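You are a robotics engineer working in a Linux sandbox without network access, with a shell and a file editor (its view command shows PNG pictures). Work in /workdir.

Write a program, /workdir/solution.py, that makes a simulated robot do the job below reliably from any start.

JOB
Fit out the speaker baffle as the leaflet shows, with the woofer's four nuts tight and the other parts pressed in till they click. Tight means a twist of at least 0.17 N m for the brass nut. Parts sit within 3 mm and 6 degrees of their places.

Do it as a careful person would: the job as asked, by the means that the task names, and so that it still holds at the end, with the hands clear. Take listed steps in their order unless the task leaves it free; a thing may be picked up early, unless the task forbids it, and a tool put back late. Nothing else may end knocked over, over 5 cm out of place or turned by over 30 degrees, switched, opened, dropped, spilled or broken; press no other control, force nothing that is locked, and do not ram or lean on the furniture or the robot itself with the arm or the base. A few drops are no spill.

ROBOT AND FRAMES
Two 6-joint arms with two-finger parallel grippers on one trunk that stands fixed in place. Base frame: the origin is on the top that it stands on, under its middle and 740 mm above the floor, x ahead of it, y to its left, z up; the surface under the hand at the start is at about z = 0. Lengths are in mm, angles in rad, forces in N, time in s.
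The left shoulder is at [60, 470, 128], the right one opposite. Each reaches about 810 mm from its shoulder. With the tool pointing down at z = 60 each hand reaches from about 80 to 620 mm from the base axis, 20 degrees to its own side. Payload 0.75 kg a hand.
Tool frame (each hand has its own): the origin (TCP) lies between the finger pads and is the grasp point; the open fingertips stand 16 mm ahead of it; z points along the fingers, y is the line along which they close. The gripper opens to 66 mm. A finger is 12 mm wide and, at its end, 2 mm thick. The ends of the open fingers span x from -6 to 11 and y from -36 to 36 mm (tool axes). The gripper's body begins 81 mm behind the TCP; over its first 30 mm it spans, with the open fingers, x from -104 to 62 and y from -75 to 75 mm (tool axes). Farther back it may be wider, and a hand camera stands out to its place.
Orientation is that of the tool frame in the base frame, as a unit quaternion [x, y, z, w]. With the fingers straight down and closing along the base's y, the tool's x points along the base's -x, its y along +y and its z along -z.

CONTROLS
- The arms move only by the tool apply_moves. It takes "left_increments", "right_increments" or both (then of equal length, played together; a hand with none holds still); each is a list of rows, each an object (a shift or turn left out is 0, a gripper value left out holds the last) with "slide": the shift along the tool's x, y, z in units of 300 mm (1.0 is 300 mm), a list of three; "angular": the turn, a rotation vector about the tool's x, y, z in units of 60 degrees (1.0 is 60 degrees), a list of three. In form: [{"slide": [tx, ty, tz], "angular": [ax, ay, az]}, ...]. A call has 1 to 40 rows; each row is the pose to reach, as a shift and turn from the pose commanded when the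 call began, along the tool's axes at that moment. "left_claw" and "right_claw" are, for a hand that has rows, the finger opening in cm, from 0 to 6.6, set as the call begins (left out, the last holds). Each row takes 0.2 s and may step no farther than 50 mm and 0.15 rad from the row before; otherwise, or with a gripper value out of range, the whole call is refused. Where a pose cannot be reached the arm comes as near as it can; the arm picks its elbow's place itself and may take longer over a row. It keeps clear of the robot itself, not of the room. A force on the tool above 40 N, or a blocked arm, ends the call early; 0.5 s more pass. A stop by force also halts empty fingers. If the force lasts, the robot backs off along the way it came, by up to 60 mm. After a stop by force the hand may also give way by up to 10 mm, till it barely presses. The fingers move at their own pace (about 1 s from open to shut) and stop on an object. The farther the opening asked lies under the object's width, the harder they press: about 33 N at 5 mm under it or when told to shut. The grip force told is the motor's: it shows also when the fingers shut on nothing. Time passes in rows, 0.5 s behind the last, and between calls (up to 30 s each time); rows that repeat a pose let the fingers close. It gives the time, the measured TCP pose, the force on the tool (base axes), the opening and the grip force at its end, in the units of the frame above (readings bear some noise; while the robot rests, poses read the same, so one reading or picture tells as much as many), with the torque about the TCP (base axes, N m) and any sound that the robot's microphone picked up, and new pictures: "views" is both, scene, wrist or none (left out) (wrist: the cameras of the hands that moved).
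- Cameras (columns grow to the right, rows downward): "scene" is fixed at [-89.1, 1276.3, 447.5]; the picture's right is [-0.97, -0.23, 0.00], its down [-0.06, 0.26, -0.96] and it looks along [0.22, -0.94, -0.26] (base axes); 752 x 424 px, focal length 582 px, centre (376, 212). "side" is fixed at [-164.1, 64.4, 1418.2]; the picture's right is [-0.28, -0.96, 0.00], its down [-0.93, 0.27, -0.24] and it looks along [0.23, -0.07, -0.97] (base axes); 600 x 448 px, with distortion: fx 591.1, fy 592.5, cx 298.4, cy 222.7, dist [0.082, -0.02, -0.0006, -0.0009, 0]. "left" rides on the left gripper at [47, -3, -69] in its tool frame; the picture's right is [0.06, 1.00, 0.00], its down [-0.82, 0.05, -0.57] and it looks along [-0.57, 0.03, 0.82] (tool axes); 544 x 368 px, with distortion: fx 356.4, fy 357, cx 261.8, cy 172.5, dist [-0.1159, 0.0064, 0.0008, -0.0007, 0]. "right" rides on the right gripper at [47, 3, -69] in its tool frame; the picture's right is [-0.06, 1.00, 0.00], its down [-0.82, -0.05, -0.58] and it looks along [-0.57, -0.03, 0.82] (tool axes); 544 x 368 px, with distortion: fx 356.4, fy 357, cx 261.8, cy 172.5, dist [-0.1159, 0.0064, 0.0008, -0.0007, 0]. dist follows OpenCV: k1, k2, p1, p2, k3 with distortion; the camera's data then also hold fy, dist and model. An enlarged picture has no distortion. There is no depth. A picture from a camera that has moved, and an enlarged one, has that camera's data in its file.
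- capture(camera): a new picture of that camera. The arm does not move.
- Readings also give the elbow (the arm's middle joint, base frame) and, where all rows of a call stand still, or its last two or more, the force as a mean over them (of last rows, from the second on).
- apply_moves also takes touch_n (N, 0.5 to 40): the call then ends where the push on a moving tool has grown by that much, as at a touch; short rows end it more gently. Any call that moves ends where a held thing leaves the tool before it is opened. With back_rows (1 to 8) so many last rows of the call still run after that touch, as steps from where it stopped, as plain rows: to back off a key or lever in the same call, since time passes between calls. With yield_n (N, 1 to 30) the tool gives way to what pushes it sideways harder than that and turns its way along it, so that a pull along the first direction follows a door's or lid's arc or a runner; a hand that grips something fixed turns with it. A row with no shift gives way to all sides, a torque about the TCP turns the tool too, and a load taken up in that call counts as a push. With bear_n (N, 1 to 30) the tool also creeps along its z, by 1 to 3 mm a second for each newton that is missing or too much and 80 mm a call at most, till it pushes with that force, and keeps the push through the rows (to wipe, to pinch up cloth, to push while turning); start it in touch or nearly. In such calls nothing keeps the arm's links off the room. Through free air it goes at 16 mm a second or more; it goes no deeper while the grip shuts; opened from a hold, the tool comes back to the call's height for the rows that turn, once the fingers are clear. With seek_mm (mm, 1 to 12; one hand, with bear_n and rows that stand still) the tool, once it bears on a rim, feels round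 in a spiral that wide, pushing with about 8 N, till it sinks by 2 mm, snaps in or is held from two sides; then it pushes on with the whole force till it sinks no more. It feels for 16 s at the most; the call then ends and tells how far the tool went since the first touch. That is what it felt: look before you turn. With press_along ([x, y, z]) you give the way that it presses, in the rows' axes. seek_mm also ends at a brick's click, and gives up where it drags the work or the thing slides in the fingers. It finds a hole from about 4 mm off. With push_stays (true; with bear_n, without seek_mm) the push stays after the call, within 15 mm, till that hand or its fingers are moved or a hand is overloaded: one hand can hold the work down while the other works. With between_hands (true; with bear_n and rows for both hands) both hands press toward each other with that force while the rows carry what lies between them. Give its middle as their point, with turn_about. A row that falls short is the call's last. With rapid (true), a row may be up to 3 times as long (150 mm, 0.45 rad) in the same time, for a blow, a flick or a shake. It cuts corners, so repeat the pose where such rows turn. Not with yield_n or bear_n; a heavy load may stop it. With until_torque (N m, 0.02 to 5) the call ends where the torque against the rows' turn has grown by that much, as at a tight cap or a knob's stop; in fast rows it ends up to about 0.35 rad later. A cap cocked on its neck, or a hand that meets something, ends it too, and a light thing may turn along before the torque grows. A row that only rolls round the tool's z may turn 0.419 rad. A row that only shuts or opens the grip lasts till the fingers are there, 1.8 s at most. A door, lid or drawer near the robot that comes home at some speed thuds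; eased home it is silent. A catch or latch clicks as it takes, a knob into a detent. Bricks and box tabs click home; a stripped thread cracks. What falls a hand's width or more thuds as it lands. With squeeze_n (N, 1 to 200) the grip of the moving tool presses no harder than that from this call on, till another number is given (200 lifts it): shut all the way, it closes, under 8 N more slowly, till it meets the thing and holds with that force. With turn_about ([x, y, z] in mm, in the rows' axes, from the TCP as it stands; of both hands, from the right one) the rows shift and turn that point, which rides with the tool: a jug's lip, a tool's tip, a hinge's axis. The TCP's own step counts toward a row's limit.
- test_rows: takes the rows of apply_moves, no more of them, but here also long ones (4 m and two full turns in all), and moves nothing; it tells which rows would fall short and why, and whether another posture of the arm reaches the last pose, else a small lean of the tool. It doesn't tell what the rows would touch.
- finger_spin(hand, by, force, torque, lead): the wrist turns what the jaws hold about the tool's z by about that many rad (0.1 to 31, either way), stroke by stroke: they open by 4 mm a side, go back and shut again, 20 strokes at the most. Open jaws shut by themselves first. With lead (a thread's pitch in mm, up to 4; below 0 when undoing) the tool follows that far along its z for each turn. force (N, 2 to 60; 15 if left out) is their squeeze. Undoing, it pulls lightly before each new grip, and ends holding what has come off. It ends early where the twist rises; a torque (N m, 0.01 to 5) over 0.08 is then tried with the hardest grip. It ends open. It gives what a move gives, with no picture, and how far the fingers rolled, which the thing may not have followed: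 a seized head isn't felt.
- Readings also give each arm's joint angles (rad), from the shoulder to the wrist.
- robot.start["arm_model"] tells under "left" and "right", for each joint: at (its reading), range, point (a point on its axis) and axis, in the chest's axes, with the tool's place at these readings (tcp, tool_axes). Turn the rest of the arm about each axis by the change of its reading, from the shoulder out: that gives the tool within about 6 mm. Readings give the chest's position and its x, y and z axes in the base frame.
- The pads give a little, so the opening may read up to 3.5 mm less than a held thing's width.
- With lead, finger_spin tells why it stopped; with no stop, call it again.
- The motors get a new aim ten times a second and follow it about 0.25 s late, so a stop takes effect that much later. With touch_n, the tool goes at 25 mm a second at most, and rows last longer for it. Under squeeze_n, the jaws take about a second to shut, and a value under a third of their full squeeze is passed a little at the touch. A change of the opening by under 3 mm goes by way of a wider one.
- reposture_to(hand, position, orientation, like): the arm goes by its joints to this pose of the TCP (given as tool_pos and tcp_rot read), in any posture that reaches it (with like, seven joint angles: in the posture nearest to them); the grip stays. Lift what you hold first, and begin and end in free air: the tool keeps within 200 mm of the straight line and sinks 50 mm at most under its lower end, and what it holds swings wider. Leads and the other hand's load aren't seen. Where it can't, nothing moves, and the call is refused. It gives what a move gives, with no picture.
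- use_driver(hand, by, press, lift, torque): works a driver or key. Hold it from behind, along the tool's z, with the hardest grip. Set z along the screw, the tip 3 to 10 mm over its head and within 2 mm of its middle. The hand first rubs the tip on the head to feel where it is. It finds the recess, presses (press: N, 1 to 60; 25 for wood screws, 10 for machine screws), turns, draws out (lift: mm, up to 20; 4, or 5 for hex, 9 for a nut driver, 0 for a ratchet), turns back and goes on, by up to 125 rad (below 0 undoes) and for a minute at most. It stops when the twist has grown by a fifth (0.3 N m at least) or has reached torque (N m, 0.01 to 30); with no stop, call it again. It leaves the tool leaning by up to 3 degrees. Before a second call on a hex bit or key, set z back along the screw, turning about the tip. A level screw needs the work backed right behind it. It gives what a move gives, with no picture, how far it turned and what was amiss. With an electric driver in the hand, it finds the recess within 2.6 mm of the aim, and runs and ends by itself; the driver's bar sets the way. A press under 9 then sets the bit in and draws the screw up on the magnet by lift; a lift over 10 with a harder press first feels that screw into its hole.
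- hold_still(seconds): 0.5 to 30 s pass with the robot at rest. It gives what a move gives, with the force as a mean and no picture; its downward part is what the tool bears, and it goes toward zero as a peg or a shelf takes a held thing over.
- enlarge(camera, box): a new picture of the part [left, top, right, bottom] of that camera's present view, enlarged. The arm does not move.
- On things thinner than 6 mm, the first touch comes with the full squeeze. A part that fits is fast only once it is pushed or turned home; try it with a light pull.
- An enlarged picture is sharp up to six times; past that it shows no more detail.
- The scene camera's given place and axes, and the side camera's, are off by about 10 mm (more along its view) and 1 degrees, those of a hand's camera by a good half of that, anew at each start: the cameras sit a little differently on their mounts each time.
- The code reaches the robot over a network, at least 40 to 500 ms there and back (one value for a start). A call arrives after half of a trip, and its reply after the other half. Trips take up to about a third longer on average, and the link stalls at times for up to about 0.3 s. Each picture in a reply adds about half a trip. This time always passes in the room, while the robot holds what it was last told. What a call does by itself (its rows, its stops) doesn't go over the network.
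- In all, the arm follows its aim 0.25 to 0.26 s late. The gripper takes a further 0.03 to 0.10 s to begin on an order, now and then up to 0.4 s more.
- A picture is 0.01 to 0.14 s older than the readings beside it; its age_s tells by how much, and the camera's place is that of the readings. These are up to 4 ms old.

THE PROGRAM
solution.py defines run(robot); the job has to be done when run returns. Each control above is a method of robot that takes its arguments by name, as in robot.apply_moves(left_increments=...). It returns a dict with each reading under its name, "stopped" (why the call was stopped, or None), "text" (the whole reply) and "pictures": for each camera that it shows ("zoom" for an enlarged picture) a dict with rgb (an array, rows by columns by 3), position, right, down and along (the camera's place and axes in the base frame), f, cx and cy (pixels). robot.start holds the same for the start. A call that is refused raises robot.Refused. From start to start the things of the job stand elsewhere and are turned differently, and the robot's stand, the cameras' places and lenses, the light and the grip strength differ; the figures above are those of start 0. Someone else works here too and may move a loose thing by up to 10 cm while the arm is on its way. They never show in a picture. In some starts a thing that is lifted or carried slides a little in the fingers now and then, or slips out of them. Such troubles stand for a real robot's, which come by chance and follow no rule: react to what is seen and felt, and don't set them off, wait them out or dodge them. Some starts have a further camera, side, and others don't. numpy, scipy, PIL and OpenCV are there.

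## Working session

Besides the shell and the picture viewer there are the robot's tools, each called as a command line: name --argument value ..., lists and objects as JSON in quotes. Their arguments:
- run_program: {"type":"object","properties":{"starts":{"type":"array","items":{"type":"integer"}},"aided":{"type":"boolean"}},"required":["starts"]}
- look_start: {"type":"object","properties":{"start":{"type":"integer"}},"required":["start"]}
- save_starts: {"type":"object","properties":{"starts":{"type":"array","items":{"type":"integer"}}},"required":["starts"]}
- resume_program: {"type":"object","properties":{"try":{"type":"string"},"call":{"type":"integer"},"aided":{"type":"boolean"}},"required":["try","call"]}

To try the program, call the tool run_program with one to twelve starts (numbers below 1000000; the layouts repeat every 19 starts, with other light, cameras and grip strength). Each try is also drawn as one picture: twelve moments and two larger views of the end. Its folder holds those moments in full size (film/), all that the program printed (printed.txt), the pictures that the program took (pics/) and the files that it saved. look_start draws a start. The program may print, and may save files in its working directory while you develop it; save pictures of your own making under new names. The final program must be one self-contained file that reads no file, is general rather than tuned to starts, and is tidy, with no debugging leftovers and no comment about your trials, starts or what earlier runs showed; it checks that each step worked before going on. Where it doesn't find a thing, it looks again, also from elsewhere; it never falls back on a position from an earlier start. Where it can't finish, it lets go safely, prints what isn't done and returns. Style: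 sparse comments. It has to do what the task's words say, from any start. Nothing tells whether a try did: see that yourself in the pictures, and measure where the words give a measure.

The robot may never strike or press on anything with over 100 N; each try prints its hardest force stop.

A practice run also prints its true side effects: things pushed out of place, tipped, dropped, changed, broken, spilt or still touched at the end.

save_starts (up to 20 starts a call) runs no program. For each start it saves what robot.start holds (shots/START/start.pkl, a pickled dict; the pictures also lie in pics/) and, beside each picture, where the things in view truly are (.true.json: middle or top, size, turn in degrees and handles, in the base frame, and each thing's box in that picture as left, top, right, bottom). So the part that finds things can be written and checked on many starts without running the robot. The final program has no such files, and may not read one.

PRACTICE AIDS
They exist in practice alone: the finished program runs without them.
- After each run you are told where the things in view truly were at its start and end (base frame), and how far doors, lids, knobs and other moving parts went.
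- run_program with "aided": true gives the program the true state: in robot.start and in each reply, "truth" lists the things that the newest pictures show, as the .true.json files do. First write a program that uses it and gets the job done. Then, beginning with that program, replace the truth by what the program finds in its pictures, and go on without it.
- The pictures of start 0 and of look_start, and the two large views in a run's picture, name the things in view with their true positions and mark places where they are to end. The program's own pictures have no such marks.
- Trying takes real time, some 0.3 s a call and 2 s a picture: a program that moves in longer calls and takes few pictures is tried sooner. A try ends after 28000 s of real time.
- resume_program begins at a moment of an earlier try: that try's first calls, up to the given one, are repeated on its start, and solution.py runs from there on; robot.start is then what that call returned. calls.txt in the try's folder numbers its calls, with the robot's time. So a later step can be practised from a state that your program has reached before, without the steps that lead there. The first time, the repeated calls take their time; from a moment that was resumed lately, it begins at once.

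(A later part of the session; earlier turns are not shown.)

run_program --starts '[120,121,122,123,124,125,126,127,128,129]' --aided false

```text
start 120: the program ran to its end; ended at 1545 s after 773 calls; force stops 0; side effects: none; picture: runs/036_start120/film.png
truly, at the start (base frame, mm): speaker baffle middle [315.0, 80.0, 29.0], turned -90.0 degrees; woofer middle [375.0, 345.0, 38.0], turned -86.0 degrees; brass nut middle [452.0, 225.0, 18.0], turned -29.0 degrees; brass nut middle [143.0, 160.0, 9.0], turned -64.0 degrees; brass nut middle [215.0, 419.0, 18.0], turned -2.0 degrees; brass nut middle [102.0, 360.0, 9.0], turned 102.0 degrees; tweeter middle [337.0, -235.0, 25.0], turned 75.0 degrees; port tube middle [327.0, -324.0, 33.0], turned -137.0 degrees; crossover board middle [342.0, -140.0, 22.0], turned -90.0 degrees; large coil middle [255.0, -348.0, 11.0], turned 119.0 degrees; small coil middle [153.0, -271.0, 9.0], turned -26.0 degrees; large capacitor middle [448.0, -70.0, 26.0], turned -167.0 degrees; small capacitor middle [254.0, -283.0, 22.0], turned -31.0 degrees; resistor middle [124.0, -363.0, 8.0], turned -179.0 degrees; speaker board middle [330.0, 80.0, 5.0], turned -90.0 degrees; blue t-shirt middle [545.0, -414.0, 60.0]
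truly, at the end (base frame, mm): speaker baffle middle [315.0, 79.0, 29.0], turned -91.0 degrees; woofer middle [316.0, 161.0, 62.0], turned -91.0 degrees; brass nut middle [368.0, 107.0, 44.0], turned -36.0 degrees; brass nut middle [264.0, 215.0, 44.0], turned -93.0 degrees; brass nut middle [370.0, 213.0, 44.0], turned -52.0 degrees; brass nut middle [262.0, 109.0, 44.0], turned 82.0 degrees; tweeter middle [302.0, 45.0, 39.0], turned 93.0 degrees; port tube middle [374.0, 36.0, 52.0], turned -78.0 degrees; crossover board middle [312.0, -40.0, 46.0], turned -91.0 degrees; large coil middle [376.0, -41.0, 56.0], turned 137.0 degrees; small coil middle [330.0, -40.0, 54.0], turned -68.0 degrees; large capacitor middle [293.0, -39.0, 62.0], turned 174.0 degrees; small capacitor middle [264.0, -39.0, 58.0], turned -47.0 degrees; resistor middle [237.0, -38.0, 52.0], turned -91.0 degrees; blue t-shirt middle [545.0, -414.0, 60.0]; laundry tub middle [535.0, -413.0, 40.0], turned -90.0 degrees
Trying again, because the left hand was stopped (stopped in row 10 (left hand): the held thing left the tool; the commanded pose is now the measured one).
Trying again, because the brass nut is not where it was.
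The baffle is fitted out.

start 121: the program ran to its end; ended at 1255 s after 772 calls; force stops 0; side effects: none; picture: runs/036_start121/film.png
truly, at the start (base frame, mm): speaker baffle middle [315.0, -20.0, 29.0], turned -90.0 degrees; woofer middle [375.0, 245.0, 38.0], turned -86.0 degrees; brass nut middle [467.0, 30.0, 9.0], turned 39.0 degrees; brass nut middle [172.0, 261.0, 9.0], turned -127.0 degrees; brass nut middle [146.0, 317.0, 9.0], turned -111.0 degrees; brass nut middle [313.0, 389.0, 9.0], turned -134.0 degrees; tweeter middle [413.0, -315.0, 25.0], turned -90.0 degrees; port tube middle [223.0, -478.0, 18.0], turned -172.0 degrees; crossover board middle [342.0, -240.0, 22.0], turned -90.0 degrees; large coil middle [338.0, -351.0, 20.0], turned -123.0 degrees; small coil middle [286.0, -414.0, 13.0], turned -167.0 degrees; large capacitor middle [399.0, -383.0, 26.0], turned 17.0 degrees; small capacitor middle [213.0, -355.0, 22.0], turned 162.0 degrees; resistor middle [165.0, -126.0, 8.0], turned -161.0 degrees; red t-shirt middle [538.0, 468.0, 50.0]; laundry tub middle [535.0, 473.0, 40.0], turned -90.0 degrees
truly, at the end (base frame, mm): speaker baffle middle [313.0, -20.0, 29.0], turned -90.0 degrees; woofer middle [313.0, 62.0, 62.0], turned -90.0 degrees; brass nut middle [366.0, 9.0, 44.0], turned -4.0 degrees; brass nut middle [259.0, 114.0, 44.0], turned -156.0 degrees; brass nut middle [260.0, 8.0, 44.0], turned -157.0 degrees; brass nut middle [365.0, 115.0, 44.0], turned -148.0 degrees; tweeter middle [301.0, -54.0, 39.0], turned -47.0 degrees; port tube middle [373.0, -62.0, 52.0], turned -12.0 degrees; crossover board middle [314.0, -139.0, 46.0], turned -90.0 degrees; large coil middle [378.0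, -139.0, 56.0], turned -91.0 degrees; small coil middle [332.0, -139.0, 54.0], turned -29.0 degrees; large capacitor middle [295.0, -139.0, 62.0], turned -48.0 degrees; small capacitor middle [266.0, -140.0, 58.0], turned 162.0 degrees; resistor middle [239.0, -140.0, 52.0], turned -90.0 degrees; blue t-shirt middle [545.0, -514.0, 60.0]; red t-shirt middle [538.0, 468.0, 50.0]
The baffle is fitted out.

start 122: the program ran to its end; ended at 1268 s after 750 calls; force stops 0; side effects: none; picture: runs/036_start122/film.png
truly, at the start (base frame, mm): speaker baffle middle [315.0, 180.0, 29.0], turned -90.0 degrees; woofer middle [375.0, 445.0, 38.0], turned -86.0 degrees; brass nut middle [269.0, 484.0, 18.0], turned 73.0 degrees; brass nut middle [175.0, 555.0, 9.0], turned 70.0 degrees; brass nut middle [322.0, 628.0, 9.0], turned 65.0 degrees; brass nut middle [289.0, 558.0, 18.0], turned -116.0 degrees; tweeter middle [413.0, -115.0, 25.0], turned -90.0 degrees; port tube middle [207.0, -256.0, 33.0], turned -127.0 degrees; crossover board middle [342.0, -40.0, 22.0], turned -90.0 degrees; large coil middle [331.0, -139.0, 20.0], turned -31.0 degrees; small coil middle [462.0, 87.0, 15.0], turned 66.0 degrees; large capacitor middle [135.0, -176.0, 17.0], turned 7.0 degrees; small capacitor middle [336.0, -277.0, 13.0], turned 116.0 degrees; resistor middle [221.0, -176.0, 17.0], turned -112.0 degrees; speaker board middle [330.0, 180.0, 5.0], turned -90.0 degrees; speaker leaflet middle [597.0, 179.0, 133.0], turned -89.0 degrees
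truly, at the end (base frame, mm): speaker baffle middle [315.0, 180.0, 29.0], turned -90.0 degrees; woofer middle [316.0, 262.0, 62.0], turned -90.0 degrees; brass nut middle [263.0, 315.0, 44.0], turned 3.0 degrees; brass nut middle [263.0, 209.0, 44.0], turned -54.0 degrees; brass nut middle [369.0, 315.0, 44.0], turned -11.0 degrees; brass nut middle [369.0, 209.0, 44.0], turned 149.0 degrees; tweeter middle [303.0, 146.0, 39.0], turned -21.0 degrees; port tube middle [375.0, 138.0, 52.0], turned -73.0 degrees; crossover board middle [315.0, 61.0, 46.0], turned -90.0 degrees; large coil middle [379.0, 61.0, 56.0], turned -16.0 degrees; small coil middle [333.0, 61.0, 54.0], turned 91.0 degrees; large capacitor middle [296.0, 61.0, 62.0], turned -49.0 degrees; small capacitor middle [267.0, 61.0, 58.0], turned -158.0 degrees; resistor middle [240.0, 61.0, 52.0], turned -90.0 degrees; speaker board middle [330.0, 180.0, 5.0], turned -90.0 degrees; blue t-shirt middle [545.0, -314.0, 60.0]
The baffle is fitted out.

start 123: the program ran to its end; ended at 1751 s after 901 calls; force stops 4, the hardest at 52 N; side effects: none; picture: runs/036_start123/film.png
truly, at the start (base frame, mm): speaker baffle middle [385.0, -238.0, 29.0], turned -91.0 degrees; woofer middle [375.0, 45.0, 38.0], turned -86.0 degrees; brass nut middle [276.0, 71.0, 18.0], turned 119.0 degrees; brass nut middle [176.0, 188.0, 9.0], turned 65.0 degrees; brass nut middle [162.0, 93.0, 9.0], turned 136.0 degrees; brass nut middle [221.0, 109.0, 18.0], turned -120.0 degrees; tweeter middle [413.0, -515.0, 25.0], turned -90.0 degrees; port tube middle [350.0, -591.0, 42.0], turned 172.0 degrees; crossover board middle [342.0, -440.0, 22.0], turned -90.0 degrees; large coil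 middle [342.0, -510.0, 20.0], turned -90.0 degrees; small coil middle [107.0, -613.0, 9.0], turned -132.0 degrees; large capacitor middle [241.0, -642.0, 17.0], turned 7.0 degrees; small capacitor middle [294.0, -519.0, 22.0], turned 47.0 degrees; resistor middle [294.0, -588.0, 17.0], turned -40.0 degrees; speaker board middle [330.0, -220.0, 5.0], turned -90.0 degrees; red t-shirt middle [538.0, 268.0, 50.0]
truly, at the end (base frame, mm): speaker baffle middle [389.0, -236.0, 26.0], turned -92.0 degrees; woofer middle [393.0, -154.0, 59.0], turned 178.0 degrees; brass nut middle [341.0, -100.0, 44.0], turned 57.0 degrees; brass nut middle [447.0, -103.0, 39.0], turned -7.0 degrees; brass nut middle [338.0, -206.0, 44.0], turned 67.0 degrees; brass nut middle [444.0, -209.0, 39.0], turned 155.0 degrees; tweeter middle [377.0, -270.0, 36.0], turned -49.0 degrees; port tube middle [449.0, -280.0, 46.0], turned -100.0 degrees; crossover board middle [386.0, -355.0, 43.0], turned -92.0 degrees; large coil middle [451.0, -357.0, 50.0], turned -63.0 degrees; small coil middle [405.0, -356.0, 50.0], turned -36.0 degrees; large capacitor middle [368.0, -354.0, 59.0], turned 61.0 degrees; small capacitor middle [339.0, -354.0, 57.0], turned 69.0 degrees; resistor middle [312.0, -353.0, 53.0], turned 88.0 degrees; speaker board middle [330.0, -220.0, 5.0], turned -90.0 degrees; red t-shirt middle [538.0, 268.0, 50.0]
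Trying again, because the crossover board is not where it was.
Trying again, because the right hand was stopped (stopped in row 6 (right hand): the force on the tool passed its limit at 52 N (the readings are from after the stop); the commanded pose is now the measured one).
The baffle is fitted out.

start 124: the program ran to its end; ended at 1314 s after 804 calls; force stops 0; side effects: none; picture: runs/036_start124/film.png
truly, at the start (base frame, mm): speaker baffle middle [315.0, -220.0, 29.0], turned -90.0 degrees; woofer middle [375.0, 45.0, 38.0], turned -86.0 degrees; brass nut middle [94.0, 135.0, 9.0], turned -93.0 degrees; brass nut middle [302.0, 211.0, 9.0], turned 164.0 degrees; brass nut middle [206.0, 70.0, 18.0], turned -179.0 degrees; brass nut middle [225.0, 175.0, 9.0], turned 173.0 degrees; tweeter middle [413.0, -515.0, 25.0], turned -90.0 degrees; port tube middle [365.0, -575.0, 42.0], turned -90.0 degrees; crossover board middle [369.0, -430.0, 22.0], turned 86.0 degrees; large coil middle [342.0, -510.0, 20.0], turned -90.0 degrees; small coil middle [93.0, -579.0, 9.0], turned -117.0 degrees; large capacitor middle [241.0, -581.0, 26.0], turned -70.0 degrees; small capacitor middle [218.0, -647.0, 13.0], turned -109.0 degrees; resistor middle [288.0, -626.0, 8.0], turned 71.0 degrees; red t-shirt middle [538.0, 268.0, 50.0]; laundry tub middle [535.0, 273.0, 40.0], turned -90.0 degrees
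truly, at the end (base frame, mm): speaker baffle middle [307.0, -228.0, 29.0], turned -89.0 degrees; woofer middle [305.0, -146.0, 62.0], turned -179.0 degrees; brass nut middle [254.0, -200.0, 44.0], turned -143.0 degrees; brass nut middle [358.0, -92.0, 44.0], turned 44.0 degrees; brass nut middle [252.0, -94.0, 44.0], turned 131.0 degrees; brass nut middle [360.0, -198.0, 44.0], turned 150.0 degrees; tweeter middle [296.0, -262.0, 39.0], turned -33.0 degrees; port tube middle [368.0, -269.0, 52.0], turned -42.0 degrees; crossover board middle [310.0, -347.0, 46.0], turned -89.0 degrees; large coil middle [374.0, -346.0, 56.0], turned -60.0 degrees; small coil middle [328.0, -347.0, 54.0], turned -26.0 degrees; large capacitor middle [290.0, -347.0, 62.0], turned -6.0 degrees; small capacitor middle [262.0, -348.0, 58.0], turned -30.0 degrees; resistor middle [235.0, -348.0, 52.0], turned -89.0 degrees; speaker board middle [330.0, -220.0, 5.0], turned -90.0 degrees; red t-shirt middle [538.0, 268.0, 50.0]
Trying again, because the port tube is not where it was.
The baffle is fitted out.

start 125: the program ran to its end; ended at 1159 s after 806 calls; force stops 0; side effects: none; picture: runs/036_start125/film.png
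truly, at the start (base frame, mm): speaker baffle middle [315.0, 80.0, 29.0], turned -90.0 degrees; woofer middle [375.0, 345.0, 38.0], turned -86.0 degrees; brass nut middle [210.0, 453.0, 18.0], turned 91.0 degrees; brass nut middle [290.0, 502.0, 9.0], turned -27.0 degrees; brass nut middle [168.0, 361.0, 9.0], turned -92.0 degrees; brass nut middle [267.0, 315.0, 18.0], turned 13.0 degrees; tweeter middle [224.0, -382.0, 16.0], turned -52.0 degrees; port tube middle [387.0, -271.0, 42.0], turned 19.0 degrees; crossover board middle [342.0, -140.0, 22.0], turned -90.0 degrees; large coil middle [342.0, -210.0, 20.0], turned -90.0 degrees; small coil middle [249.0, -284.0, 18.0], turned 85.0 degrees; large capacitor middle [467.0, -16.0, 17.0], turned 134.0 degrees; small capacitor middle [183.0, -275.0, 8.0], turned 77.0 degrees; resistor middle [306.0, -370.0, 8.0], turned -65.0 degrees; speaker board middle [330.0, 80.0, 5.0], turned -90.0 degrees; blue t-shirt middle [545.0, -414.0, 60.0]
truly, at the end (base frame, mm): speaker baffle middle [314.0, 85.0, 29.0], turned -91.0 degrees; woofer middle [314.0, 166.0, 62.0], turned -90.0 degrees; brass nut middle [261.0, 114.0, 44.0], turned -2.0 degrees; brass nut middle [368.0, 219.0, 44.0], turned -97.0 degrees; brass nut middle [367.0, 113.0, 44.0], turned -135.0 degrees; brass nut middle [262.0, 220.0, 44.0], turned -23.0 degrees; tweeter middle [301.0, 51.0, 39.0], turned 161.0 degrees; port tube middle [373.0, 42.0, 52.0], turned 168.0 degrees; crossover board middle [313.0, -34.0, 46.0], turned -91.0 degrees; large coil middle [377.0, -35.0, 56.0], turned -66.0 degrees; small coil middle [331.0, -34.0, 54.0], turned 66.0 degrees; large capacitor middle [294.0, -34.0, 62.0], turned 152.0 degrees; small capacitor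 middle [265.0, -34.0, 58.0], turned 36.0 degrees; resistor middle [238.0, -33.0, 52.0], turned -91.0 degrees; blue t-shirt middle [545.0, -414.0, 60.0]; laundry tub middle [535.0, -413.0, 40.0], turned -90.0 degrees
Trying again, because the tweeter is not where it was.
The baffle is fitted out.

start 126: the program ran to its end; ended at 1406 s after 817 calls; force stops 0; side effects: none; picture: runs/036_start126/film.png
truly, at the start (base frame, mm): speaker baffle middle [265.0, -170.0, 29.0], turned -90.0 degrees; woofer middle [325.0, 95.0, 38.0], turned -86.0 degrees; brass nut middle [210.0, 30.0, 18.0], turned -90.0 degrees; brass nut middle [178.0, 185.0, 18.0], turned -75.0 degrees; brass nut middle [235.0, 234.0, 9.0], turned 20.0 degrees; brass nut middle [71.0, 181.0, 9.0], turned -145.0 degrees; tweeter middle [363.0, -465.0, 25.0], turned -90.0 degrees; port tube middle [317.0, -543.0, 42.0], turned -1.0 degrees; crossover board middle [292.0, -390.0, 22.0], turned -90.0 degrees; large coil middle [292.0, -460.0, 20.0], turned -90.0 degrees; small coil middle [102.0, -613.0, 9.0], turned -62.0 degrees; large capacitor middle [220.0, -578.0, 17.0], turned 175.0 degrees; small capacitor middle [208.0, -635.0, 13.0], turned -27.0 degrees; resistor middle [232.0, -525.0, 17.0], turned -180.0 degrees; red t-shirt middle [488.0, 318.0, 50.0]; laundry tub middle [485.0, 323.0, 40.0], turned -90.0 degrees
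truly, at the end (base frame, mm): speaker baffle middle [264.0, -172.0, 29.0], turned -90.0 degrees; woofer middle [264.0, -90.0, 62.0], turned -90.0 degrees; brass nut middle [212.0, -37.0, 44.0], turned -125.0 degrees; brass nut middle [317.0, -143.0, 44.0], turned -41.0 degrees; brass nut middle [318.0, -37.0, 44.0], turned -27.0 degrees; brass nut middle [211.0, -143.0, 44.0], turned 135.0 degrees; tweeter middle [252.0, -206.0, 39.0], turned -40.0 degrees; port tube middle [324.0, -214.0, 52.0], turned 115.0 degrees; crossover board middle [264.0, -291.0, 46.0], turned -90.0 degrees; large coil middle [328.0, -291.0, 56.0], turned -60.0 degrees; small coil middle [282.0, -291.0, 54.0], turned 41.0 degrees; large capacitor middle [245.0, -291.0, 62.0], turned -117.0 degrees; small capacitor middle [216.0, -291.0, 58.0], turned 50.0 degrees; resistor middle [189.0, -291.0, 52.0], turned -91.0 degrees; red t-shirt middle [488.0, 318.0, 50.0]; laundry tub middle [485.0, 323.0, 40.0], turned -90.0 degrees
The baffle is fitted out.

start 127: the program ran to its end; ended at 1477 s after 860 calls; force stops 0; side effects: none; picture: runs/036_start127/film.png
truly, at the start (base frame, mm): speaker baffle middle [315.0, -220.0, 29.0], turned -90.0 degrees; woofer middle [375.0, 45.0, 38.0], turned -86.0 degrees; brass nut middle [469.0, -143.0, 9.0], turned -157.0 degrees; brass nut middle [347.0, 155.0, 18.0], turned -33.0 degrees; brass nut middle [117.0, 169.0, 9.0], turned -40.0 degrees; brass nut middle [99.0, 49.0, 9.0], turned 2.0 degrees; tweeter middle [229.0, -625.0, 16.0], turned -163.0 degrees; port tube middle [284.0, -703.0, 33.0], turned -67.0 degrees; crossover board middle [342.0, -440.0, 22.0], turned -90.0 degrees; large coil middle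 [91.0, -605.0, 11.0], turned 15.0 degrees; small coil middle [159.0, -293.0, 9.0], turned 28.0 degrees; large capacitor middle [373.0, -528.0, 26.0], turned 169.0 degrees; small capacitor middle [289.0, -500.0, 22.0], turned 78.0 degrees; resistor middle [361.0, -592.0, 17.0], turned -118.0 degrees; red t-shirt middle [538.0, 268.0, 50.0]; speaker board middle [330.0, -220.0, 5.0], turned -90.0 degrees
truly, at the end (base frame, mm): speaker baffle middle [310.0, -223.0, 29.0], turned -89.0 degrees; woofer middle [308.0, -142.0, 62.0], turned -89.0 degrees; brass nut middle [362.0, -194.0, 44.0], turned 46.0 degrees; brass nut middle [256.0, -195.0, 44.0], turned -32.0 degrees; brass nut middle [361.0, -88.0, 44.0], turned -95.0 degrees; brass nut middle [255.0, -89.0, 44.0], turned -34.0 degrees; tweeter middle [298.0, -258.0, 39.0], turned -70.0 degrees; port tube middle [370.0, -265.0, 52.0], turned 6.0 degrees; crossover board middle [311.0, -342.0, 46.0], turned -89.0 degrees; large coil middle [375.0, -341.0, 56.0], turned 105.0 degrees; small coil middle [329.0, -342.0, 54.0], turned 0.0 degrees; large capacitor middle [292.0, -343.0, 62.0], turned -152.0 degrees; small capacitor middle [263.0, -343.0, 58.0], turned -136.0 degrees; resistor middle [236.0, -344.0, 52.0], turned -90.0 degrees; speaker board middle [330.0, -220.0, 5.0], turned -90.0 degrees; red t-shirt middle [538.0, 268.0, 50.0]
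Trying again, because the small capacitor is not where it was.
The baffle is fitted out.

start 128: the program ran to its end; ended at 1362 s after 741 calls; force stops 0; side effects: none; picture: runs/036_start128/film.png
truly, at the start (base frame, mm): speaker baffle middle [315.0, -20.0, 29.0], turned -90.0 degrees; woofer middle [375.0, 245.0, 38.0], turned -86.0 degrees; brass nut middle [440.0, -12.0, 18.0], turned -16.0 degrees; brass nut middle [172.0, 348.0, 9.0], turned -122.0 degrees; brass nut middle [341.0, 342.0, 18.0], turned 60.0 degrees; brass nut middle [215.0, 380.0, 9.0], turned -3.0 degrees; tweeter middle [413.0, -315.0, 25.0], turned -90.0 degrees; port tube middle [284.0, -464.0, 33.0], turned 100.0 degrees; crossover board middle [342.0, -240.0, 22.0], turned -90.0 degrees; large coil middle [342.0, -310.0, 20.0], turned -90.0 degrees; small coil middle [156.0, -9.0, 9.0], turned -135.0 degrees; large capacitor middle [335.0, -373.0, 26.0], turned 77.0 degrees; small capacitor middle [464.0, -183.0, 13.0], turned -63.0 degrees; resistor middle [231.0, -404.0, 15.0], turned -141.0 degrees; speaker board middle [330.0, -20.0, 5.0], turned -90.0 degrees; speaker leaflet middle [598.0, -4.0, 133.0], turned -87.0 degrees
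truly, at the end (base frame, mm): speaker baffle middle [311.0, -17.0, 29.0], turned -90.0 degrees; woofer middle [311.0, 65.0, 62.0], turned -90.0 degrees; brass nut middle [258.0, 118.0, 44.0], turned -66.0 degrees; brass nut middle [258.0, 12.0, 44.0], turned -175.0 degrees; brass nut middle [364.0, 12.0, 44.0], turned -79.0 degrees; brass nut middle [364.0, 118.0, 44.0], turned -12.0 degrees; tweeter middle [299.0, -51.0, 39.0], turned -44.0 degrees; port tube middle [371.0, -59.0, 52.0], turned 148.0 degrees; crossover board middle [310.0, -136.0, 46.0], turned -90.0 degrees; large coil middle [374.0, -136.0, 56.0], turned -66.0 degrees; small coil middle [328.0, -136.0, 54.0], turned 180.0 degrees; large capacitor middle [291.0, -136.0, 62.0], turned 157.0 degrees; small capacitor middle [262.0, -136.0, 58.0], turned 148.0 degrees; resistor middle [235.0, -136.0, 52.0], turned -90.0 degrees; red t-shirt middle [538.0, 468.0, 50.0]; blue t-shirt middle [545.0, -514.0, 60.0]
The baffle is fitted out.

start 129: the program ran to its end; ended at 1571 s after 749 calls; force stops 0; side effects: none; picture: runs/036_start129/film.png
truly, at the start (base frame, mm): speaker baffle middle [315.0, -220.0, 29.0], turned -90.0 degrees; woofer middle [346.0, 86.0, 38.0], turned -2.0 degrees; brass nut middle [452.0, -65.0, 18.0], turned 116.0 degrees; brass nut middle [219.0, 92.0, 18.0], turned -170.0 degrees; brass nut middle [278.0, 249.0, 9.0], turned 98.0 degrees; brass nut middle [128.0, 115.0, 9.0], turned 157.0 degrees; tweeter middle [462.0, -331.0, 23.0], turned -12.0 degrees; port tube middle [305.0, -618.0, 33.0], turned 11.0 degrees; crossover board middle [342.0, -440.0, 22.0], turned -90.0 degrees; large coil middle [344.0, -530.0, 20.0], turned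 -145.0 degrees; small coil middle [278.0, -505.0, 18.0], turned -90.0 degrees; large capacitor middle [216.0, -628.0, 17.0], turned -10.0 degrees; small capacitor middle [474.0, -417.0, 8.0], turned -84.0 degrees; resistor middle [161.0, -600.0, 8.0], turned 101.0 degrees; speaker board middle [330.0, -220.0, 5.0], turned -90.0 degrees; red t-shirt middle [538.0, 268.0, 50.0]
truly, at the end (base frame, mm): speaker baffle middle [314.0, -222.0, 29.0], turned -90.0 degrees; woofer middle [314.0, -140.0, 62.0], turned 0.0 degrees; brass nut middle [367.0, -193.0, 44.0], turned 98.0 degrees; brass nut middle [260.0, -87.0, 44.0], turned 148.0 degrees; brass nut middle [360.0, -104.0, 47.0], turned -47.0 degrees; brass nut middle [261.0, -193.0, 44.0], turned 92.0 degrees; tweeter middle [463.0, -331.0, 22.0], turned -12.0 degrees; port tube middle [305.0, -618.0, 33.0], turned 11.0 degrees; crossover board middle [342.0, -440.0, 22.0], turned -90.0 degrees; large coil middle [344.0, -530.0, 20.0], turned -145.0 degrees; small coil middle [278.0, -505.0, 18.0], turned -90.0 degrees; large capacitor middle [216.0, -628.0, 17.0], turned -10.0 degrees; small capacitor middle [474.0, -417.0, 8.0], turned -84.0 degrees; resistor middle [161.0, -600.0, 8.0], turned 101.0 degrees; speaker board middle [330.0, -220.0, 5.0], turned -90.0 degrees; red t-shirt middle [538.0, 268.0, 50.0]
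Trying again, because the brass nut is not in its place.
Trying again, because the brass nut is not where it was.
Trying again, because the brass nut is not where it was.
Trying again, because the brass nut is not where it was.
Trying again, because the brass nut is not where it was.
Trying again, because the brass nut is not where it was.
Trying again, because the brass nut is not where it was.
Trying again, because the brass nut is not where it was.
Trying again, because the brass nut was not found.
Trying again, because the brass nut is not where it was.
Trying again, because the brass nut has moved.
Stopped, because there is no way to grasp the brass nut.
Not done: brass nut, port tube, tweeter, crossover board, large coil, small coil, resistor, small capacitor, large capacitor.
```

```bash
cd /workdir; md5sum solution.py /tmp/final_v2.py; wc -l runs/036_start129/calls.txt; ls runs/036_start129/pics | wc -l; grep -nE "stopped|snap|pop|thud|crack" runs/036_start123/calls.txt | cut -c1-260 | head -40; head -5 runs/036_start129/calls.txt | cut -c1-300
```

```text
cd6d3f7cf189b582552083adfb53ed98  solution.py
cd6d3f7cf189b582552083adfb53ed98  /tmp/final_v2.py
749 runs/036_start129/calls.txt
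444
1 0.1 s capture
2 0.4 s capture
3 6.5 s apply_moves
4 9.4 s apply_moves
5 9.6 s capture
```

View /workdir/runs/036_start129/film.png

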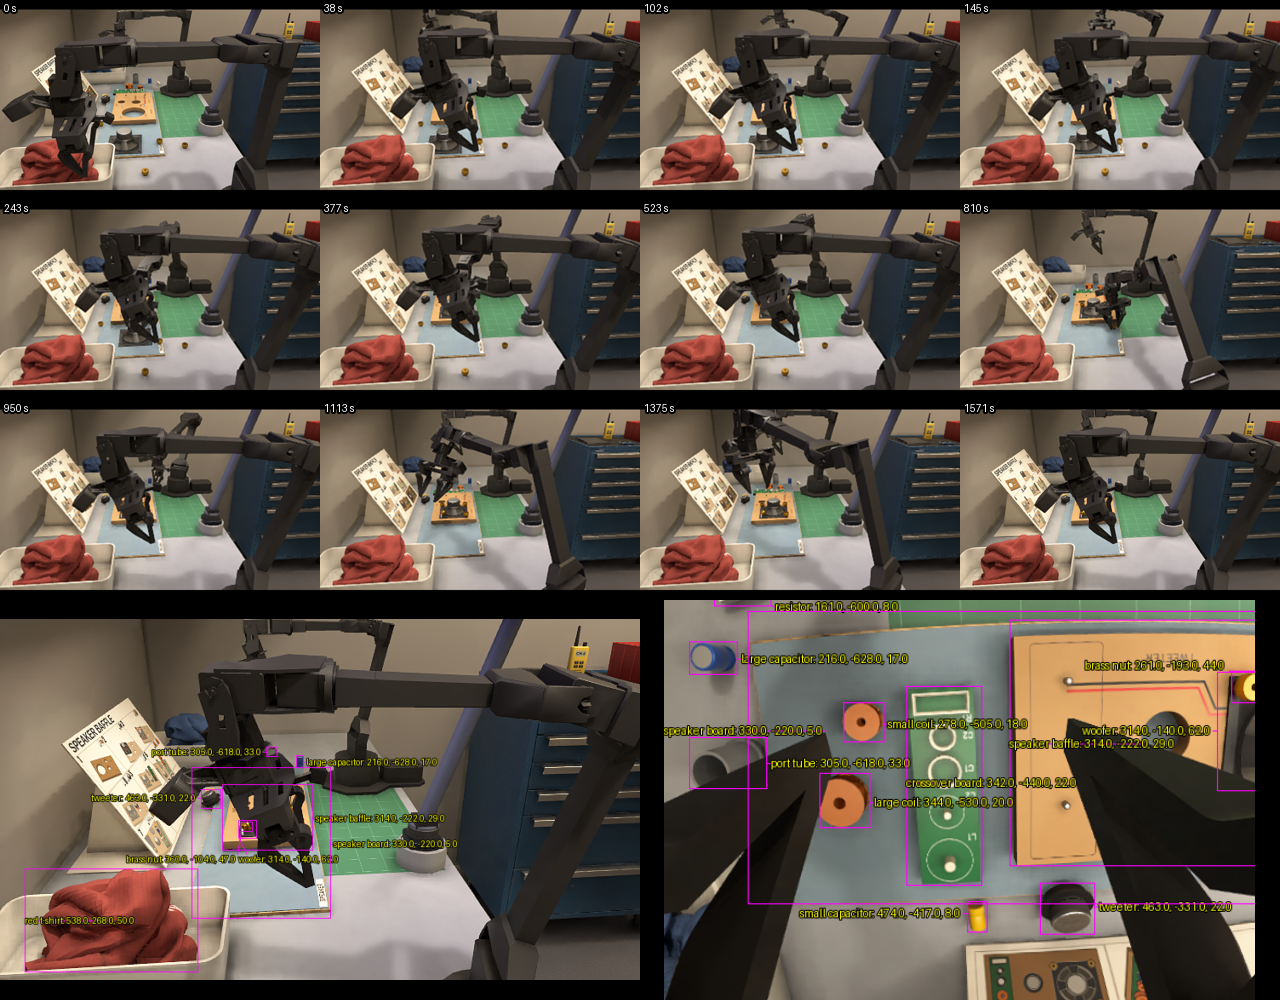

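```bash
cd /workdir; cat src/k_fit.py
```

```text
class Porter:
    """Picks parts up and sets them down."""

    def __init__(self, scout, planner):
        self.scout, self.planner, self.hands, self.bench = scout, planner, scout.hands, scout.bench
        self.way_back = None

    def inspect(self, part, arm, like):
        """Finds the part's exact pose from close by, and tells how clearly it shows."""
        least = {PORT: 0.42, SMALL_CAPACITOR: 0.42, RESISTOR: 0.55}.get(part.kind, 0.5)
        viewers = sorted(self.hands.arms, key=lambda other: other is not arm)
        for last in (False, True):
            outlooks = ((viewer, self.hands.outlook(viewer, part, like)) for viewer in viewers)
            viewer, tool = next((outlook for outlook in outlooks if outlook[1]), (None, None))
            if not tool:
                break
            self.hands.go(viewer, tool, claw=OPEN)
            view = viewer.look(part.bounds(20))
            fit = self.scout.recognise(view, part, 20)
            log('  truth', truth(part), now())
            if fit.share < least or fit.count < 80 or view.discoloured(part.kind, fit.pose):
                break
            part.pose = untwisted(part.kind, fit.pose)
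            if last or part.facing(view.pose.p) > 0.33:
                return fit.share
        self.scout.find_again(part)
        raise Setback('the %s is not where it was' % part.kind.name)

    def prepare(self, part, slot):
        """A plan for the part, made after a look with the arm that is to take it."""
        picks = self.planner.picks(part)
        plan, seen_by = self.planner.direct(part, slot, picks) or next(iter(picks), None), None
        for _ in range(2):
            arm = plan.arm if plan else min(self.hands.arms, key=lambda arm: norm(arm.linkage.shoulder - part.middle))
            if arm is not seen_by:
                share = self.inspect(part, arm, (part.pose @ plan.grasp).R if plan else None)
                plan, seen_by = self.planner.plan(part, slot), arm
        log(part.kind.name, plan.arm.side, 'final' if plan.final else 'relay', plan.cost, 'lean', 180 - plan.grasp.tilt / DEG, 'to', plan.goal.p, 'tilt', plan.goal.tilt / DEG, 't', now())
        return plan, share

    def pick(self, part, plan, share):
        arm, kind, tool = plan.arm, part.kind, part.pose @ plan.grasp
        back = -tool.axis * (((tool.p - part.pose @ kind.shape.points) @ tool.axis).max() + TIP + 10)
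        self.planner.failed.append(tool)
        self.hands.go(arm, tool.shifted(back), claw=plan.opening)
        view = arm.look()
        poses = [part.pose] + slide([view], kind, [part.pose], part.middle, 7, max(0.6, kind.size / 40))
        others = self.bench.screens(part.middle, [part])
        fit = max((view.fit(kind.alone, pose, (10, 7, 5), trust_of((2, 2, 1), (0.3, 0.3, 1.5)), others) for pose in poses), key=merit)
        log(' before grasp', fit.pose.minus(part.pose) * (1, 1, 1, 57, 57, 57), fit.share, fit.count, truth(part))
        draw(view, [(kind.alone, fit.pose, others)], 'pre' + kind.name)
        if fit.count > 20 and fit.share < max(0.3, 0.55 * share):
            raise Setback('the %s has moved' % kind.name)
        part.pose, tool = fit.pose, fit.pose @ plan.grasp
        arm.settle(tool.shifted(back), 2.5)
        arm.line(tool, 7)
        if arm.settle(tool, 1.5) > 4:
            raise Setback('the hand does not get down to the %s' % kind.name)
        arm.grip(0)
        log(' gripped', arm.opening, 'of', plan.width, tool.minus(arm.tool)[:3], felt(arm))
        if abs(arm.opening - plan.width + 1) > 4:
            arm.grip(plan.width + 4)
            raise Setback('the fingers missed the %s' % kind.name)
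        self.planner.failed.pop()
        held = arm.tool.inv() @ part.pose
        R = swing(held.R @ plan.grasp.R[:, 1], EY) @ held.R
        arm.load, arm.held = part, Pose(R, held @ (UP * kind.height / 2) * (1, 0, 1) - R[:, 2] * kind.height / 2)
        self.way_back = plan._replace(goal=part.pose)
        arm.line(arm.tool.shifted(UP * 18), 8, rest=0)

    def check_load(self, arm, view):
        """Sees how the part sits in the fingers; tells whether it shows there."""
        kind, tool = arm.load.kind, arm.tool
        trust, pose = trust_of((2, 0.7, 2), (1, 3, 1), tool.R), tool @ arm.held
        fit = view.fit(kind.alone, pose, (14, 8, 5, 4), trust)
        for enough, n in ((0.55, 1), (0.46, 2)):
            if fit.share < enough:
                for x, z, turn in itertools.product(range(-n, n + 1), range(-1, 2 * n + 1), range(-n, n + 1)):
                    slid = tool @ Pose(spin(EY * turn * 14 * DEG), (5 * x, 0, 4 * z)) @ arm.held
                    fit = max(fit, view.fit(kind.alone, slid, (14, 8, 5, 4), trust), key=lambda fit: fit.share * min(fit.count, 40))
        log(' in hand', (tool.inv() @ fit.pose).minus(arm.held) * (1, 1, 1, 57, 57, 57), (tool.inv() @ fit.pose).p, fit.share, fit.count, arm.opening)
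        if fit.share > 0.38:
            arm.held = tool.inv() @ fit.pose
        arm.load.pose = tool @ arm.held
        return fit.share > 0.38

    def release(self, arm, opening):
        if arm.force[2] > 18:
            arm.relax()
        arm.relax(claw=opening)
        if arm.opening < min(opening, OPEN) - 3:
            arm.grip(opening)
        arm.load = None
        arm.line(arm.tool.shifted(UP * 15 - arm.tool.axis * 35), 12)

    def set_down(self, plan):
        arm, part = plan.arm, plan.arm.load
        points, opening = part.kind.shape.points, min(plan.opening, plan.width + 10)

        def tool():
            righted = plan.goal @ arm.held.inv()
            return righted if self.bench.clearance(arm, righted, opening, part) > 0 else plan.goal @ plan.grasp

        self.hands.go(arm, tool().shifted(UP * 22))
        self.check_load(arm, arm.look())
        lower = (tool() @ arm.held @ points)[:, 2].min() - (plan.goal @ points)[:, 2].min() + 1.5
        arm.line(tool().shifted(-UP * lower), 5, bear=0)
        part.pose = untwisted(part.kind, arm.tool @ arm.held)
        log(' set down', part.pose.p - plan.goal.p, felt(arm))
        self.release(arm, opening)

    def recover(self):
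        """Leaves the hands empty and raised."""
        for arm in list(self.hands.out):
            for _ in range(3):
                with contextlib.suppress(Setback):
                    self.put_back(arm)
            arm.load = None
            with contextlib.suppress(Setback):
                arm.relax(claw=arm.opening + 8)
                arm.line(arm.raised(arm.tool, 100), 12)

    def put_back(self, arm):
        if part := arm.load:
            arm.grip(0)
            if arm.opening > 5:
                return self.set_down(self.way_back)
            x, y, _ = below = arm.tool @ arm.held @ (UP * part.kind.height / 2)
            part.pose = resting(part.kind, self.way_back.goal.R, x, y, self.bench.ground(below))
            arm.load, self.scout.dropped = None, True
            log(' DROPPED', part.kind.name, below)


class Fitter:
    """Puts parts into their slots and makes them fast."""

    # The fingers' opening and the point for pressing a part in with the fingertips, where that is not its top with shut fingers.
    BUTTONS = {PORT: (29.5, (0, 0, 66)), CROSSOVER: (41, (0, -3, PLATE)), LARGE_COIL: (0, (0, -14, 22)), SMALL_COIL: (12, (0, 0, 18))}
    # A part that is held up higher over its place than this stands on the rim.
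    RIMS = {PORT: 5, RESISTOR: 2, SMALL_CAPACITOR: 5.6, LARGE_CAPACITOR: 5.6}

    def __init__(self, porter):
        self.porter, self.planner, self.hands, self.bench = porter, porter.planner, porter.hands, porter.bench
        self.least_share = 0.38

    @property
    def clicks(self):
        return sum(arm.snaps - arm.pops for arm in self.hands.arms)

    @staticmethod
    def home(kind, clicked, force):
        """Whether to stop pressing; a firm push near an end of the crossover board would lever it off."""
        return clicked and (kind in COILS or kind is RESISTOR or force > 12)

    def sight(self, view, slot):
        """Updates the baffle's pose so that it is exact at the slot."""
        bench, carrier = self.bench, self.bench.carrier(slot)
        on_baffle = carrier.seat or Pose()
        point = carrier.pose @ slot.place.p
        others = bench.screens(point, [bench.baffle] + [part for part in bench.fitted if part.kind is not NUT])
        spans, play = ((7, 5, 3), 0.4) if any(arm.load and arm.load.kind in BULKY for arm in self.hands.arms) else ((14, 8, 5, 4), 1)
        rise = 0.15 if slot.kind is NUT else 1  # A corner of the baffle tells too little of its height.
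        trust = trust_of(vec(2.5, 2.5, rise) * play, vec(0.3, 0.3, 0.7) * play)
        rough = view.fit(bench.assembly, bench.baffle.pose, spans, trust, others)
        if bench.overhang() > 15 and rough.count > 200:
            rocked = [view.fit(bench.assembly, pose, spans, trust_of(2.5 * play, 0.7 * play), others) for pose in bench.rockings()]
            rough = max([rough] + rocked, key=merit)
        if rough.count > 50 and rough.share < self.least_share:
            self.least_share *= 0.9
            log(' CARRIER LOST', rough.share, rough.count)
            draw(view, [(bench.assembly, rough.pose, others)], 'lost' + slot.kind.name)
            raise Astray('the baffle is not where it was')
        bench.move_baffle(rough.pose)
        others = bench.screens(point, [carrier])
        fit = view.fit(carrier.kind.alone, carrier.pose, (4, 3), trust_of((0.7, 0.7, min(rise, 0.3)), (0.1, 0.1, 0.3)), others)
        exact, level = fit.pose @ slot.place.p, Pose((fit.pose @ on_baffle.inv()).R)
        if bench.overhang() <= 15 or level.tilt < 1.5 * DEG:
            level = flat(0, 0, 0, level.yaw)
        bench.move_baffle(level.shifted(exact - level @ on_baffle @ slot.place.p))
        log(' carrier', exact - point, 'yaw', level.yaw / DEG, 'z', bench.baffle.pose.p[2], 'tilt', level.axis[:2] * 57, rough.share, rough.count, fit.share, fit.count)
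        draw(view, [(carrier.kind.alone, fit.pose, others)] + [(a.load.kind.alone, a.load.pose, ()) for a in self.hands.arms if a.load], 'hover' + slot.kind.name)

    def preview(self, slot, plan):
        """Sights the slot with the empty hand, where the part will hide too much of the baffle or the baffle may have rocked."""
        if slot.kind not in BULKY + (PORT,) and self.bench.overhang() <= 15:
            return
        tool = self.bench.carrier(slot).pose @ plan.goal @ plan.grasp
        self.hands.go(plan.arm, plan.arm.raised(tool.shifted(UP * (slot.travel + 30)), 85), claw=OPEN)
        self.sight(plan.arm.look(), slot)

    def insert(self, slot, plan):
        """Puts the held part into its slot and lets go of it."""
        arm, part, carrier = plan.arm, plan.arm.load, self.bench.carrier(slot)
        planned = (carrier.pose @ plan.goal @ plan.grasp).R

        def goal(height):
            place = carrier.pose @ plan.goal @ flat(0, 0, height, twist / part.kind.radius)
            if part.kind.period:
                return place @ arm.held.inv()
            R = swing(planned @ arm.held.axis, place.axis) @ planned
            return Pose(R, place.p - R @ arm.held.p)

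        for twist, height in ((0, 30), (1.2, 15), (-1.2, 15)):
            self.hands.go(arm, goal(slot.travel + height))
            for close in (False, True):
                if close:
                    arm.line(goal(slot.travel + 13), 8)
                view = arm.look()
                if not self.porter.check_load(arm, view):
                    raise Setback('the %s does not show in the fingers' % part.kind.name)
                if close or part.kind not in BULKY:
                    self.sight(view, slot)
                if self.bench.clearance(arm, goal(0), plan.width + 4, part) < -0.5:
                    raise Setback('the %s sits askew in the fingers' % part.kind.name)
            log(' hover', arm.tool.p - goal(0).p, goal(0).minus(arm.tool)[3:] * 57, felt(arm))
            if self.sink(arm, slot, goal(0)):
                part.seat = (carrier.seat or Pose()) @ (plan.goal if part.kind.period else slot.place)
                self.bench.move_baffle(self.bench.baffle.pose)
                with contextlib.suppress(Setback):
                    self.porter.release(arm, plan.width + 10)
                arm.load = None
                return
            arm.relax()
            arm.line(arm.tool.shifted(UP * (goal(slot.travel + 6).p - arm.tool.p)), 4)
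        self.planner.failed.append(goal(0))
        raise Setback('the %s does not go in' % part.kind.name)

    def sink(self, arm, slot, goal):
        """Lowers the part till it rests or clicks, feeling for the hole if it stands on the rim; tells whether it is in.
        Coils are let go on their posts, since a hand that holds a seated coil pries the crossover board off."""
        end = slot.travel - 6 if slot.kind in COILS else -3
        rim = self.RIMS.get(slot.kind, slot.travel - 4.5)
        most = 4 if slot.kind in UNCLIPPED + COILS else 10 if slot.kind is RESISTOR else 22
        snaps, sought = arm.snaps, False
        for force in arm.descend(goal, slot.travel):
            height = arm.tool.p[2] - goal.p[2]
            clicked = arm.snaps > snaps and height < 4
            if arm.opening < 5:
                raise Setback('the %s has slipped out' % slot.kind.name)
            if height < end or height < rim and force > most or self.home(slot.kind, clicked, force):
                return True
            if height > rim and force > 11 and not clicked:
                if sought:
                    return False
                arm.relax()
                arm.feel_in()
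                sought = True
                log('  sought', arm.tool.p - goal.p, felt(arm))
        return height < rim

    def locate(self, view, part):
        """How far a fitted part stands over its place, or None if it is not there. A nut also shows where its stud is."""
        poses, others = [part.pose], self.bench.screens(part.middle, [part])
        trust = trust_of((0.5, 0.5, 1.5), 6) if part.kind in CAPACITORS else trust_of((0.5, 0.5, 3), 0.5)
        if part.kind is NUT:
            poses, trust = [part.pose @ flat(0, 0, -min(part.turned / 7.7, 5), 0)], trust_of((3, 3, 1.5), 0.5)
            poses += slide([view], NUT, poses, part.middle, 9, 0.6)
        fit = max((view.fit(part.kind.alone, pose, (12, 9, 6, 4), trust, others) for pose in poses), key=merit)
        x, y, height = part.pose.inv() @ fit.pose.p
        part.askew = part.kind in CAPACITORS and fit.pose.tilt > 3.5 * DEG
        log(' review', part.pose.inv() @ fit.pose.p, 'tilt', fit.pose.tilt / DEG, fit.share, fit.count, truth(part), truth(self.bench.baffle))
        draw(view, [(part.kind.alone, fit.pose, ())], 'review' + part.kind.name)
        if fit.share < 0.48 or height > 5 or math.hypot(x, y) > (7 if part.turned < 10 else 12) or view.discoloured(part.kind, fit.pose):
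            return None
        if part.kind is NUT:
            self.bench.move_baffle(self.bench.baffle.pose.shifted(part.pose.R @ vec(x, y, 0)))
        return height

    def review(self, arm, slot, part, sure=False):
        """Looks whether a fitted part is in its place, and tells how far over that it stands."""
        view = arm.look()
        self.sight(view, slot)
        height = self.locate(view, part)
        if height is None and not sure:
            part.seat, part.turned, self.porter.scout.dropped = None, 0.0, True
            raise Setback('the %s is not in its place' % part.kind.name)
        return height or 0

    def press(self, slot, part):
        """Presses on a fitted part with the fingertips till it clicks."""
        opening, point = self.BUTTONS.get(part.kind, (0, UP * part.kind.height))
        arm, tool = self.planner.touch(part, point, opening)
        on_part, snaps = part.pose.inv() @ tool, arm.snaps
        self.hands.go(arm, tool.shifted(UP * 30), claw=max(opening, 30))
        height = max(self.review(arm, slot, part), 0)
        tool = part.pose @ on_part
        arm.line(tool.shifted(UP * (height + 13)), 8, claw=opening, rest=3)
        for force in arm.descend(tool, height + 2):
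            if force > 22 or arm.tool.p[2] < tool.p[2] + (2.5 if self.home(part.kind, arm.snaps > snaps, force) else -6):
                break
        arm.relax()
        arm.line(arm.tool.shifted(UP * 35), 8)
        if part.askew:
            arm.grip(30)
            self.review(arm, slot, part, sure=True)

    def screw(self, slot, nut):
        """Runs a nut down its stud by strokes of the wrist, then tightens it."""
        play = 29
        arm, tool = self.planner.touch(nut, UP * 3.5, play)

        def grasp(off_axis=0.0):
            R = swing(arm.tool.axis, -nut.pose.axis) @ arm.tool.R
            return Pose(R, nut.pose @ (UP * 3.5) - R @ vec(off_axis, 0, TIP))

        rolls = [(self.bench.clearance(arm, tool @ flat(0, 0, 0, roll - arm.solve(tool)[5]), play + 6, nut) > 0, roll)
                 for roll in np.linspace(-2.8, 2.8, 29)]
        free = max(([roll for _, roll in run] for clear, run in itertools.groupby(rolls, lambda r: r[0]) if clear), key=len, default=[0])
        first, last = free[0], free[-1]
        if last - first < 1.5:
            self.planner.failed.append(tool)
            raise Setback('there is no room to turn the nut')
        self.hands.go(arm, tool.shifted(UP * 30), claw=play)
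        self.review(arm, slot, nut)
        arm.line(grasp(), 7)
        log(' screw', arm.side, first, last, now())
        snug, stops, wrenchings = False, 0, 0
        for stroke in range(round(110 / (last - first)) + 12):
            pulled = norm((arm.tool.p - grasp().p)[:2]) > 3 and stroke > 0
            arm.roll(max(first, min(arm.q[5], last - 0.9) - 0.2) if snug else first, 0.41, 2, claw=play)
            if (snug or pulled) and (height := self.locate(arm.look(), nut)) is None:
                raise Setback('the nut does not show between the fingers')
            arm.settle(grasp(2.5 * snug), 1.2 if snug else 1.6, 1)
            start = arm.q[5]
            log('  stroke from', arm.tool.p - grasp().p, 'q5', start, felt(arm))
            if snug:
                stopped = arm.roll(start + 0.85, 0.05, 5, claw=0, until_torque=max(0.2, 0.28 - 0.03 * wrenchings))
            else:
                if stroke % 9 == 0:
                    arm.grip(0)
                    arm.push(5)
                stopped = arm.roll(last, 0.41 if nut.turned < 30 else 0.2, 4, claw=0, until_torque=0.12)
            nut.turned += arm.q[5] - start
            log('  tighten' if snug else '  turn', nut.turned, arm.tool.p - grasp().p, 'q5', arm.q[5], felt(arm))
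            if stroke % 9 == 0:
                arm.relax()
            if arm.opening < 8:
                raise Setback('the nut is not between the fingers')
            # A weak grip slips round the seated nut short of the full twist, and draws it up over several strokes.
            wrenchings = wrenchings + snug if arm.q[5] - start < 1 else 0
            stops = stops + 1 if 'torque' in stopped else 0
            if stops == 3 or snug and wrenchings >= (3 if stops else 5):
                if nut.turned > 30 or height < -2.5:
                    return self.porter.release(arm, play)
                arm.roll(first, 0.2, 0)
                nut.turned, stops, wrenchings = 0.0, 0, 0
            snug = stops > 0
        raise Setback('the nut does not come tight')
```

```bash
cd /workdir; cat tmp/sheet.py; ls runs/036_start129/pics | grep png | awk '{printf "%s ", $0}' | cut -c1-6000; echo; cat runs/036_start123/printed.txt; ls runs/036_start123; sed -n 1,3p runs/036_start123/calls.txt; awk '{print $4,$5,$6,$7}' runs/036_start123/calls.txt | sort | uniq -c
```

```text
import sys,glob,os,cv2,numpy as np,json
d,a,b=sys.argv[1],int(sys.argv[2]),int(sys.argv[3]); only=sys.argv[4] if len(sys.argv)>4 else ''; w=int(sys.argv[5]) if len(sys.argv)>5 else 400
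fs=sorted((int(os.path.basename(f).split('_')[0]),f) for f in glob.glob('/workdir/runs/%s/pics/*.png'%d))
fs=[(i,f) for i,f in fs if a<=i<=b and only in f]; ims=[]
for i,f in fs:
    im=cv2.resize(cv2.imread(f),(w,w*368//544)); cv2.putText(im,os.path.basename(f)[:-4],(4,16),0,0.55,(0,255,255),2); ims.append(im)
n=1600//w
while len(ims)%n: ims.append(ims[0]*0)
cv2.imwrite('/workdir/tmp/v.png',np.vstack([np.hstack(ims[i:i+n]) for i in range(0,len(ims),n)])); print(len(fs))
000_left.png 000_right.png 000_scene.png 000_side.png 001_left.png 002_right.png 006_left.png 009_left.png 011_left.png 014_left.png 016_left.png 020_right.png 023_right.png 026_right.png 030_left.png 033_left.png 035_left.png 038_left.png 040_left.png 043_left.png 045_left.png 047_left.png 050_left.png 053_left.png 055_left.png 058_left.png 062_right.png 064_right.png 067_right.png 069_right.png 071_right.png 074_right.png 076_right.png 078_right.png 081_right.png 084_right.png 086_right.png 089_right.png 091_right.png 094_right.png 096_right.png 099_right.png 101_right.png 105_left.png 108_left.png 114_left.png 122_right.png 124_right.png 126_right.png 134_right.png 136_right.png 163_right.png 165_zoom.png 168_right.png 178_right.png 181_right.png 203_right.png 205_right.png 242_right.png 253_right.png 259_right.png 265_right.png 272_zoom.png 275_right.png 282_right.png 284_right.png 304_right.png 306_right.png 333_right.png 345_right.png 352_right.png 357_right.png 365_zoom.png 367_right.png 373_right.png 375_right.png 392_right.png 394_right.png 421_right.png 428_right.png 432_right.png 439_right.png 448_zoom.png 450_left.png 456_left.png 463_zoom.png 465_right.png 470_right.png 472_right.png 490_right.png 494_zoom.png 496_zoom.png 498_right.png 500_right.png 502_right.png 504_right.png 506_right.png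 510_left.png 515_zoom.png 517_zoom.png 519_right.png 521_right.png 523_right.png 525_right.png 537_zoom.png 539_right.png 541_right.png 543_right.png 545_right.png 547_right.png 551_zoom.png 553_right.png 555_right.png 557_right.png 559_right.png 561_right.png 566_right.png 568_right.png 570_right.png 572_right.png 574_right.png 576_right.png 578_right.png 580_right.png 582_right.png 584_right.png 586_right.png 588_right.png 590_right.png 592_right.png 594_right.png 597_right.png 599_right.png 601_right.png 603_right.png 605_right.png 608_right.png 611_left.png 613_left.png 615_left.png 617_left.png 619_left.png 621_left.png 623_left.png 625_left.png 628_left.png 630_left.png 633_zoom.png 635_right.png 638_right.png 640_right.png 642_right.png 646_zoom.png 648_right.png 650_right.png 652_right.png 654_right.png 658_zoom.png 660_right.png 662_right.png 664_right.png 666_right.png 669_right.png 673_right.png 675_right.png 677_right.png 679_right.png 681_right.png 683_right.png 685_right.png 687_right.png 689_right.png 691_right.png 693_right.png 695_right.png 697_right.png 699_right.png 701_right.png 703_right.png 707_left.png 709_left.png 711_left.png 713_left.png 715_left.png 717_left.png 721_left.png 723_left.png 726_left.png 728_left.png 730_left.png 732_left.png 734_left.png 736_left.png 739_right.png 741_right.png 743_right.png 745_right.png 747_right.png 749_right.png 751_right.png 753_right.png 755_right.png 757_right.png 760_right.png 762_right.png 764_right.png 766_right.png 768_right.png 771_right.png 773_right.png 775_right.png 777_zoom.png 779_right.png 781_right.png 783_right.png 785_right.png 788_left.png 795_zoom.png 797_zoom.png 800_right.png 804_zoom.png 806_zoom.png 

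Trying again, because the crossover board is not where it was.
Trying again, because the right hand was stopped (stopped in row 6 (right hand): the force on the tool passed its limit at 52 N (the readings are from after the stop); the commanded pose is now the measured one).
The baffle is fitted out.
calls.txt
film
film.png
pics
printed.txt
solution.py
1 0.2 s capture
2 0.7 s capture
3 9.4 s apply_moves
    729 apply_moves   
    143 capture   
     14 enlarge   
     15 test_rows   
```

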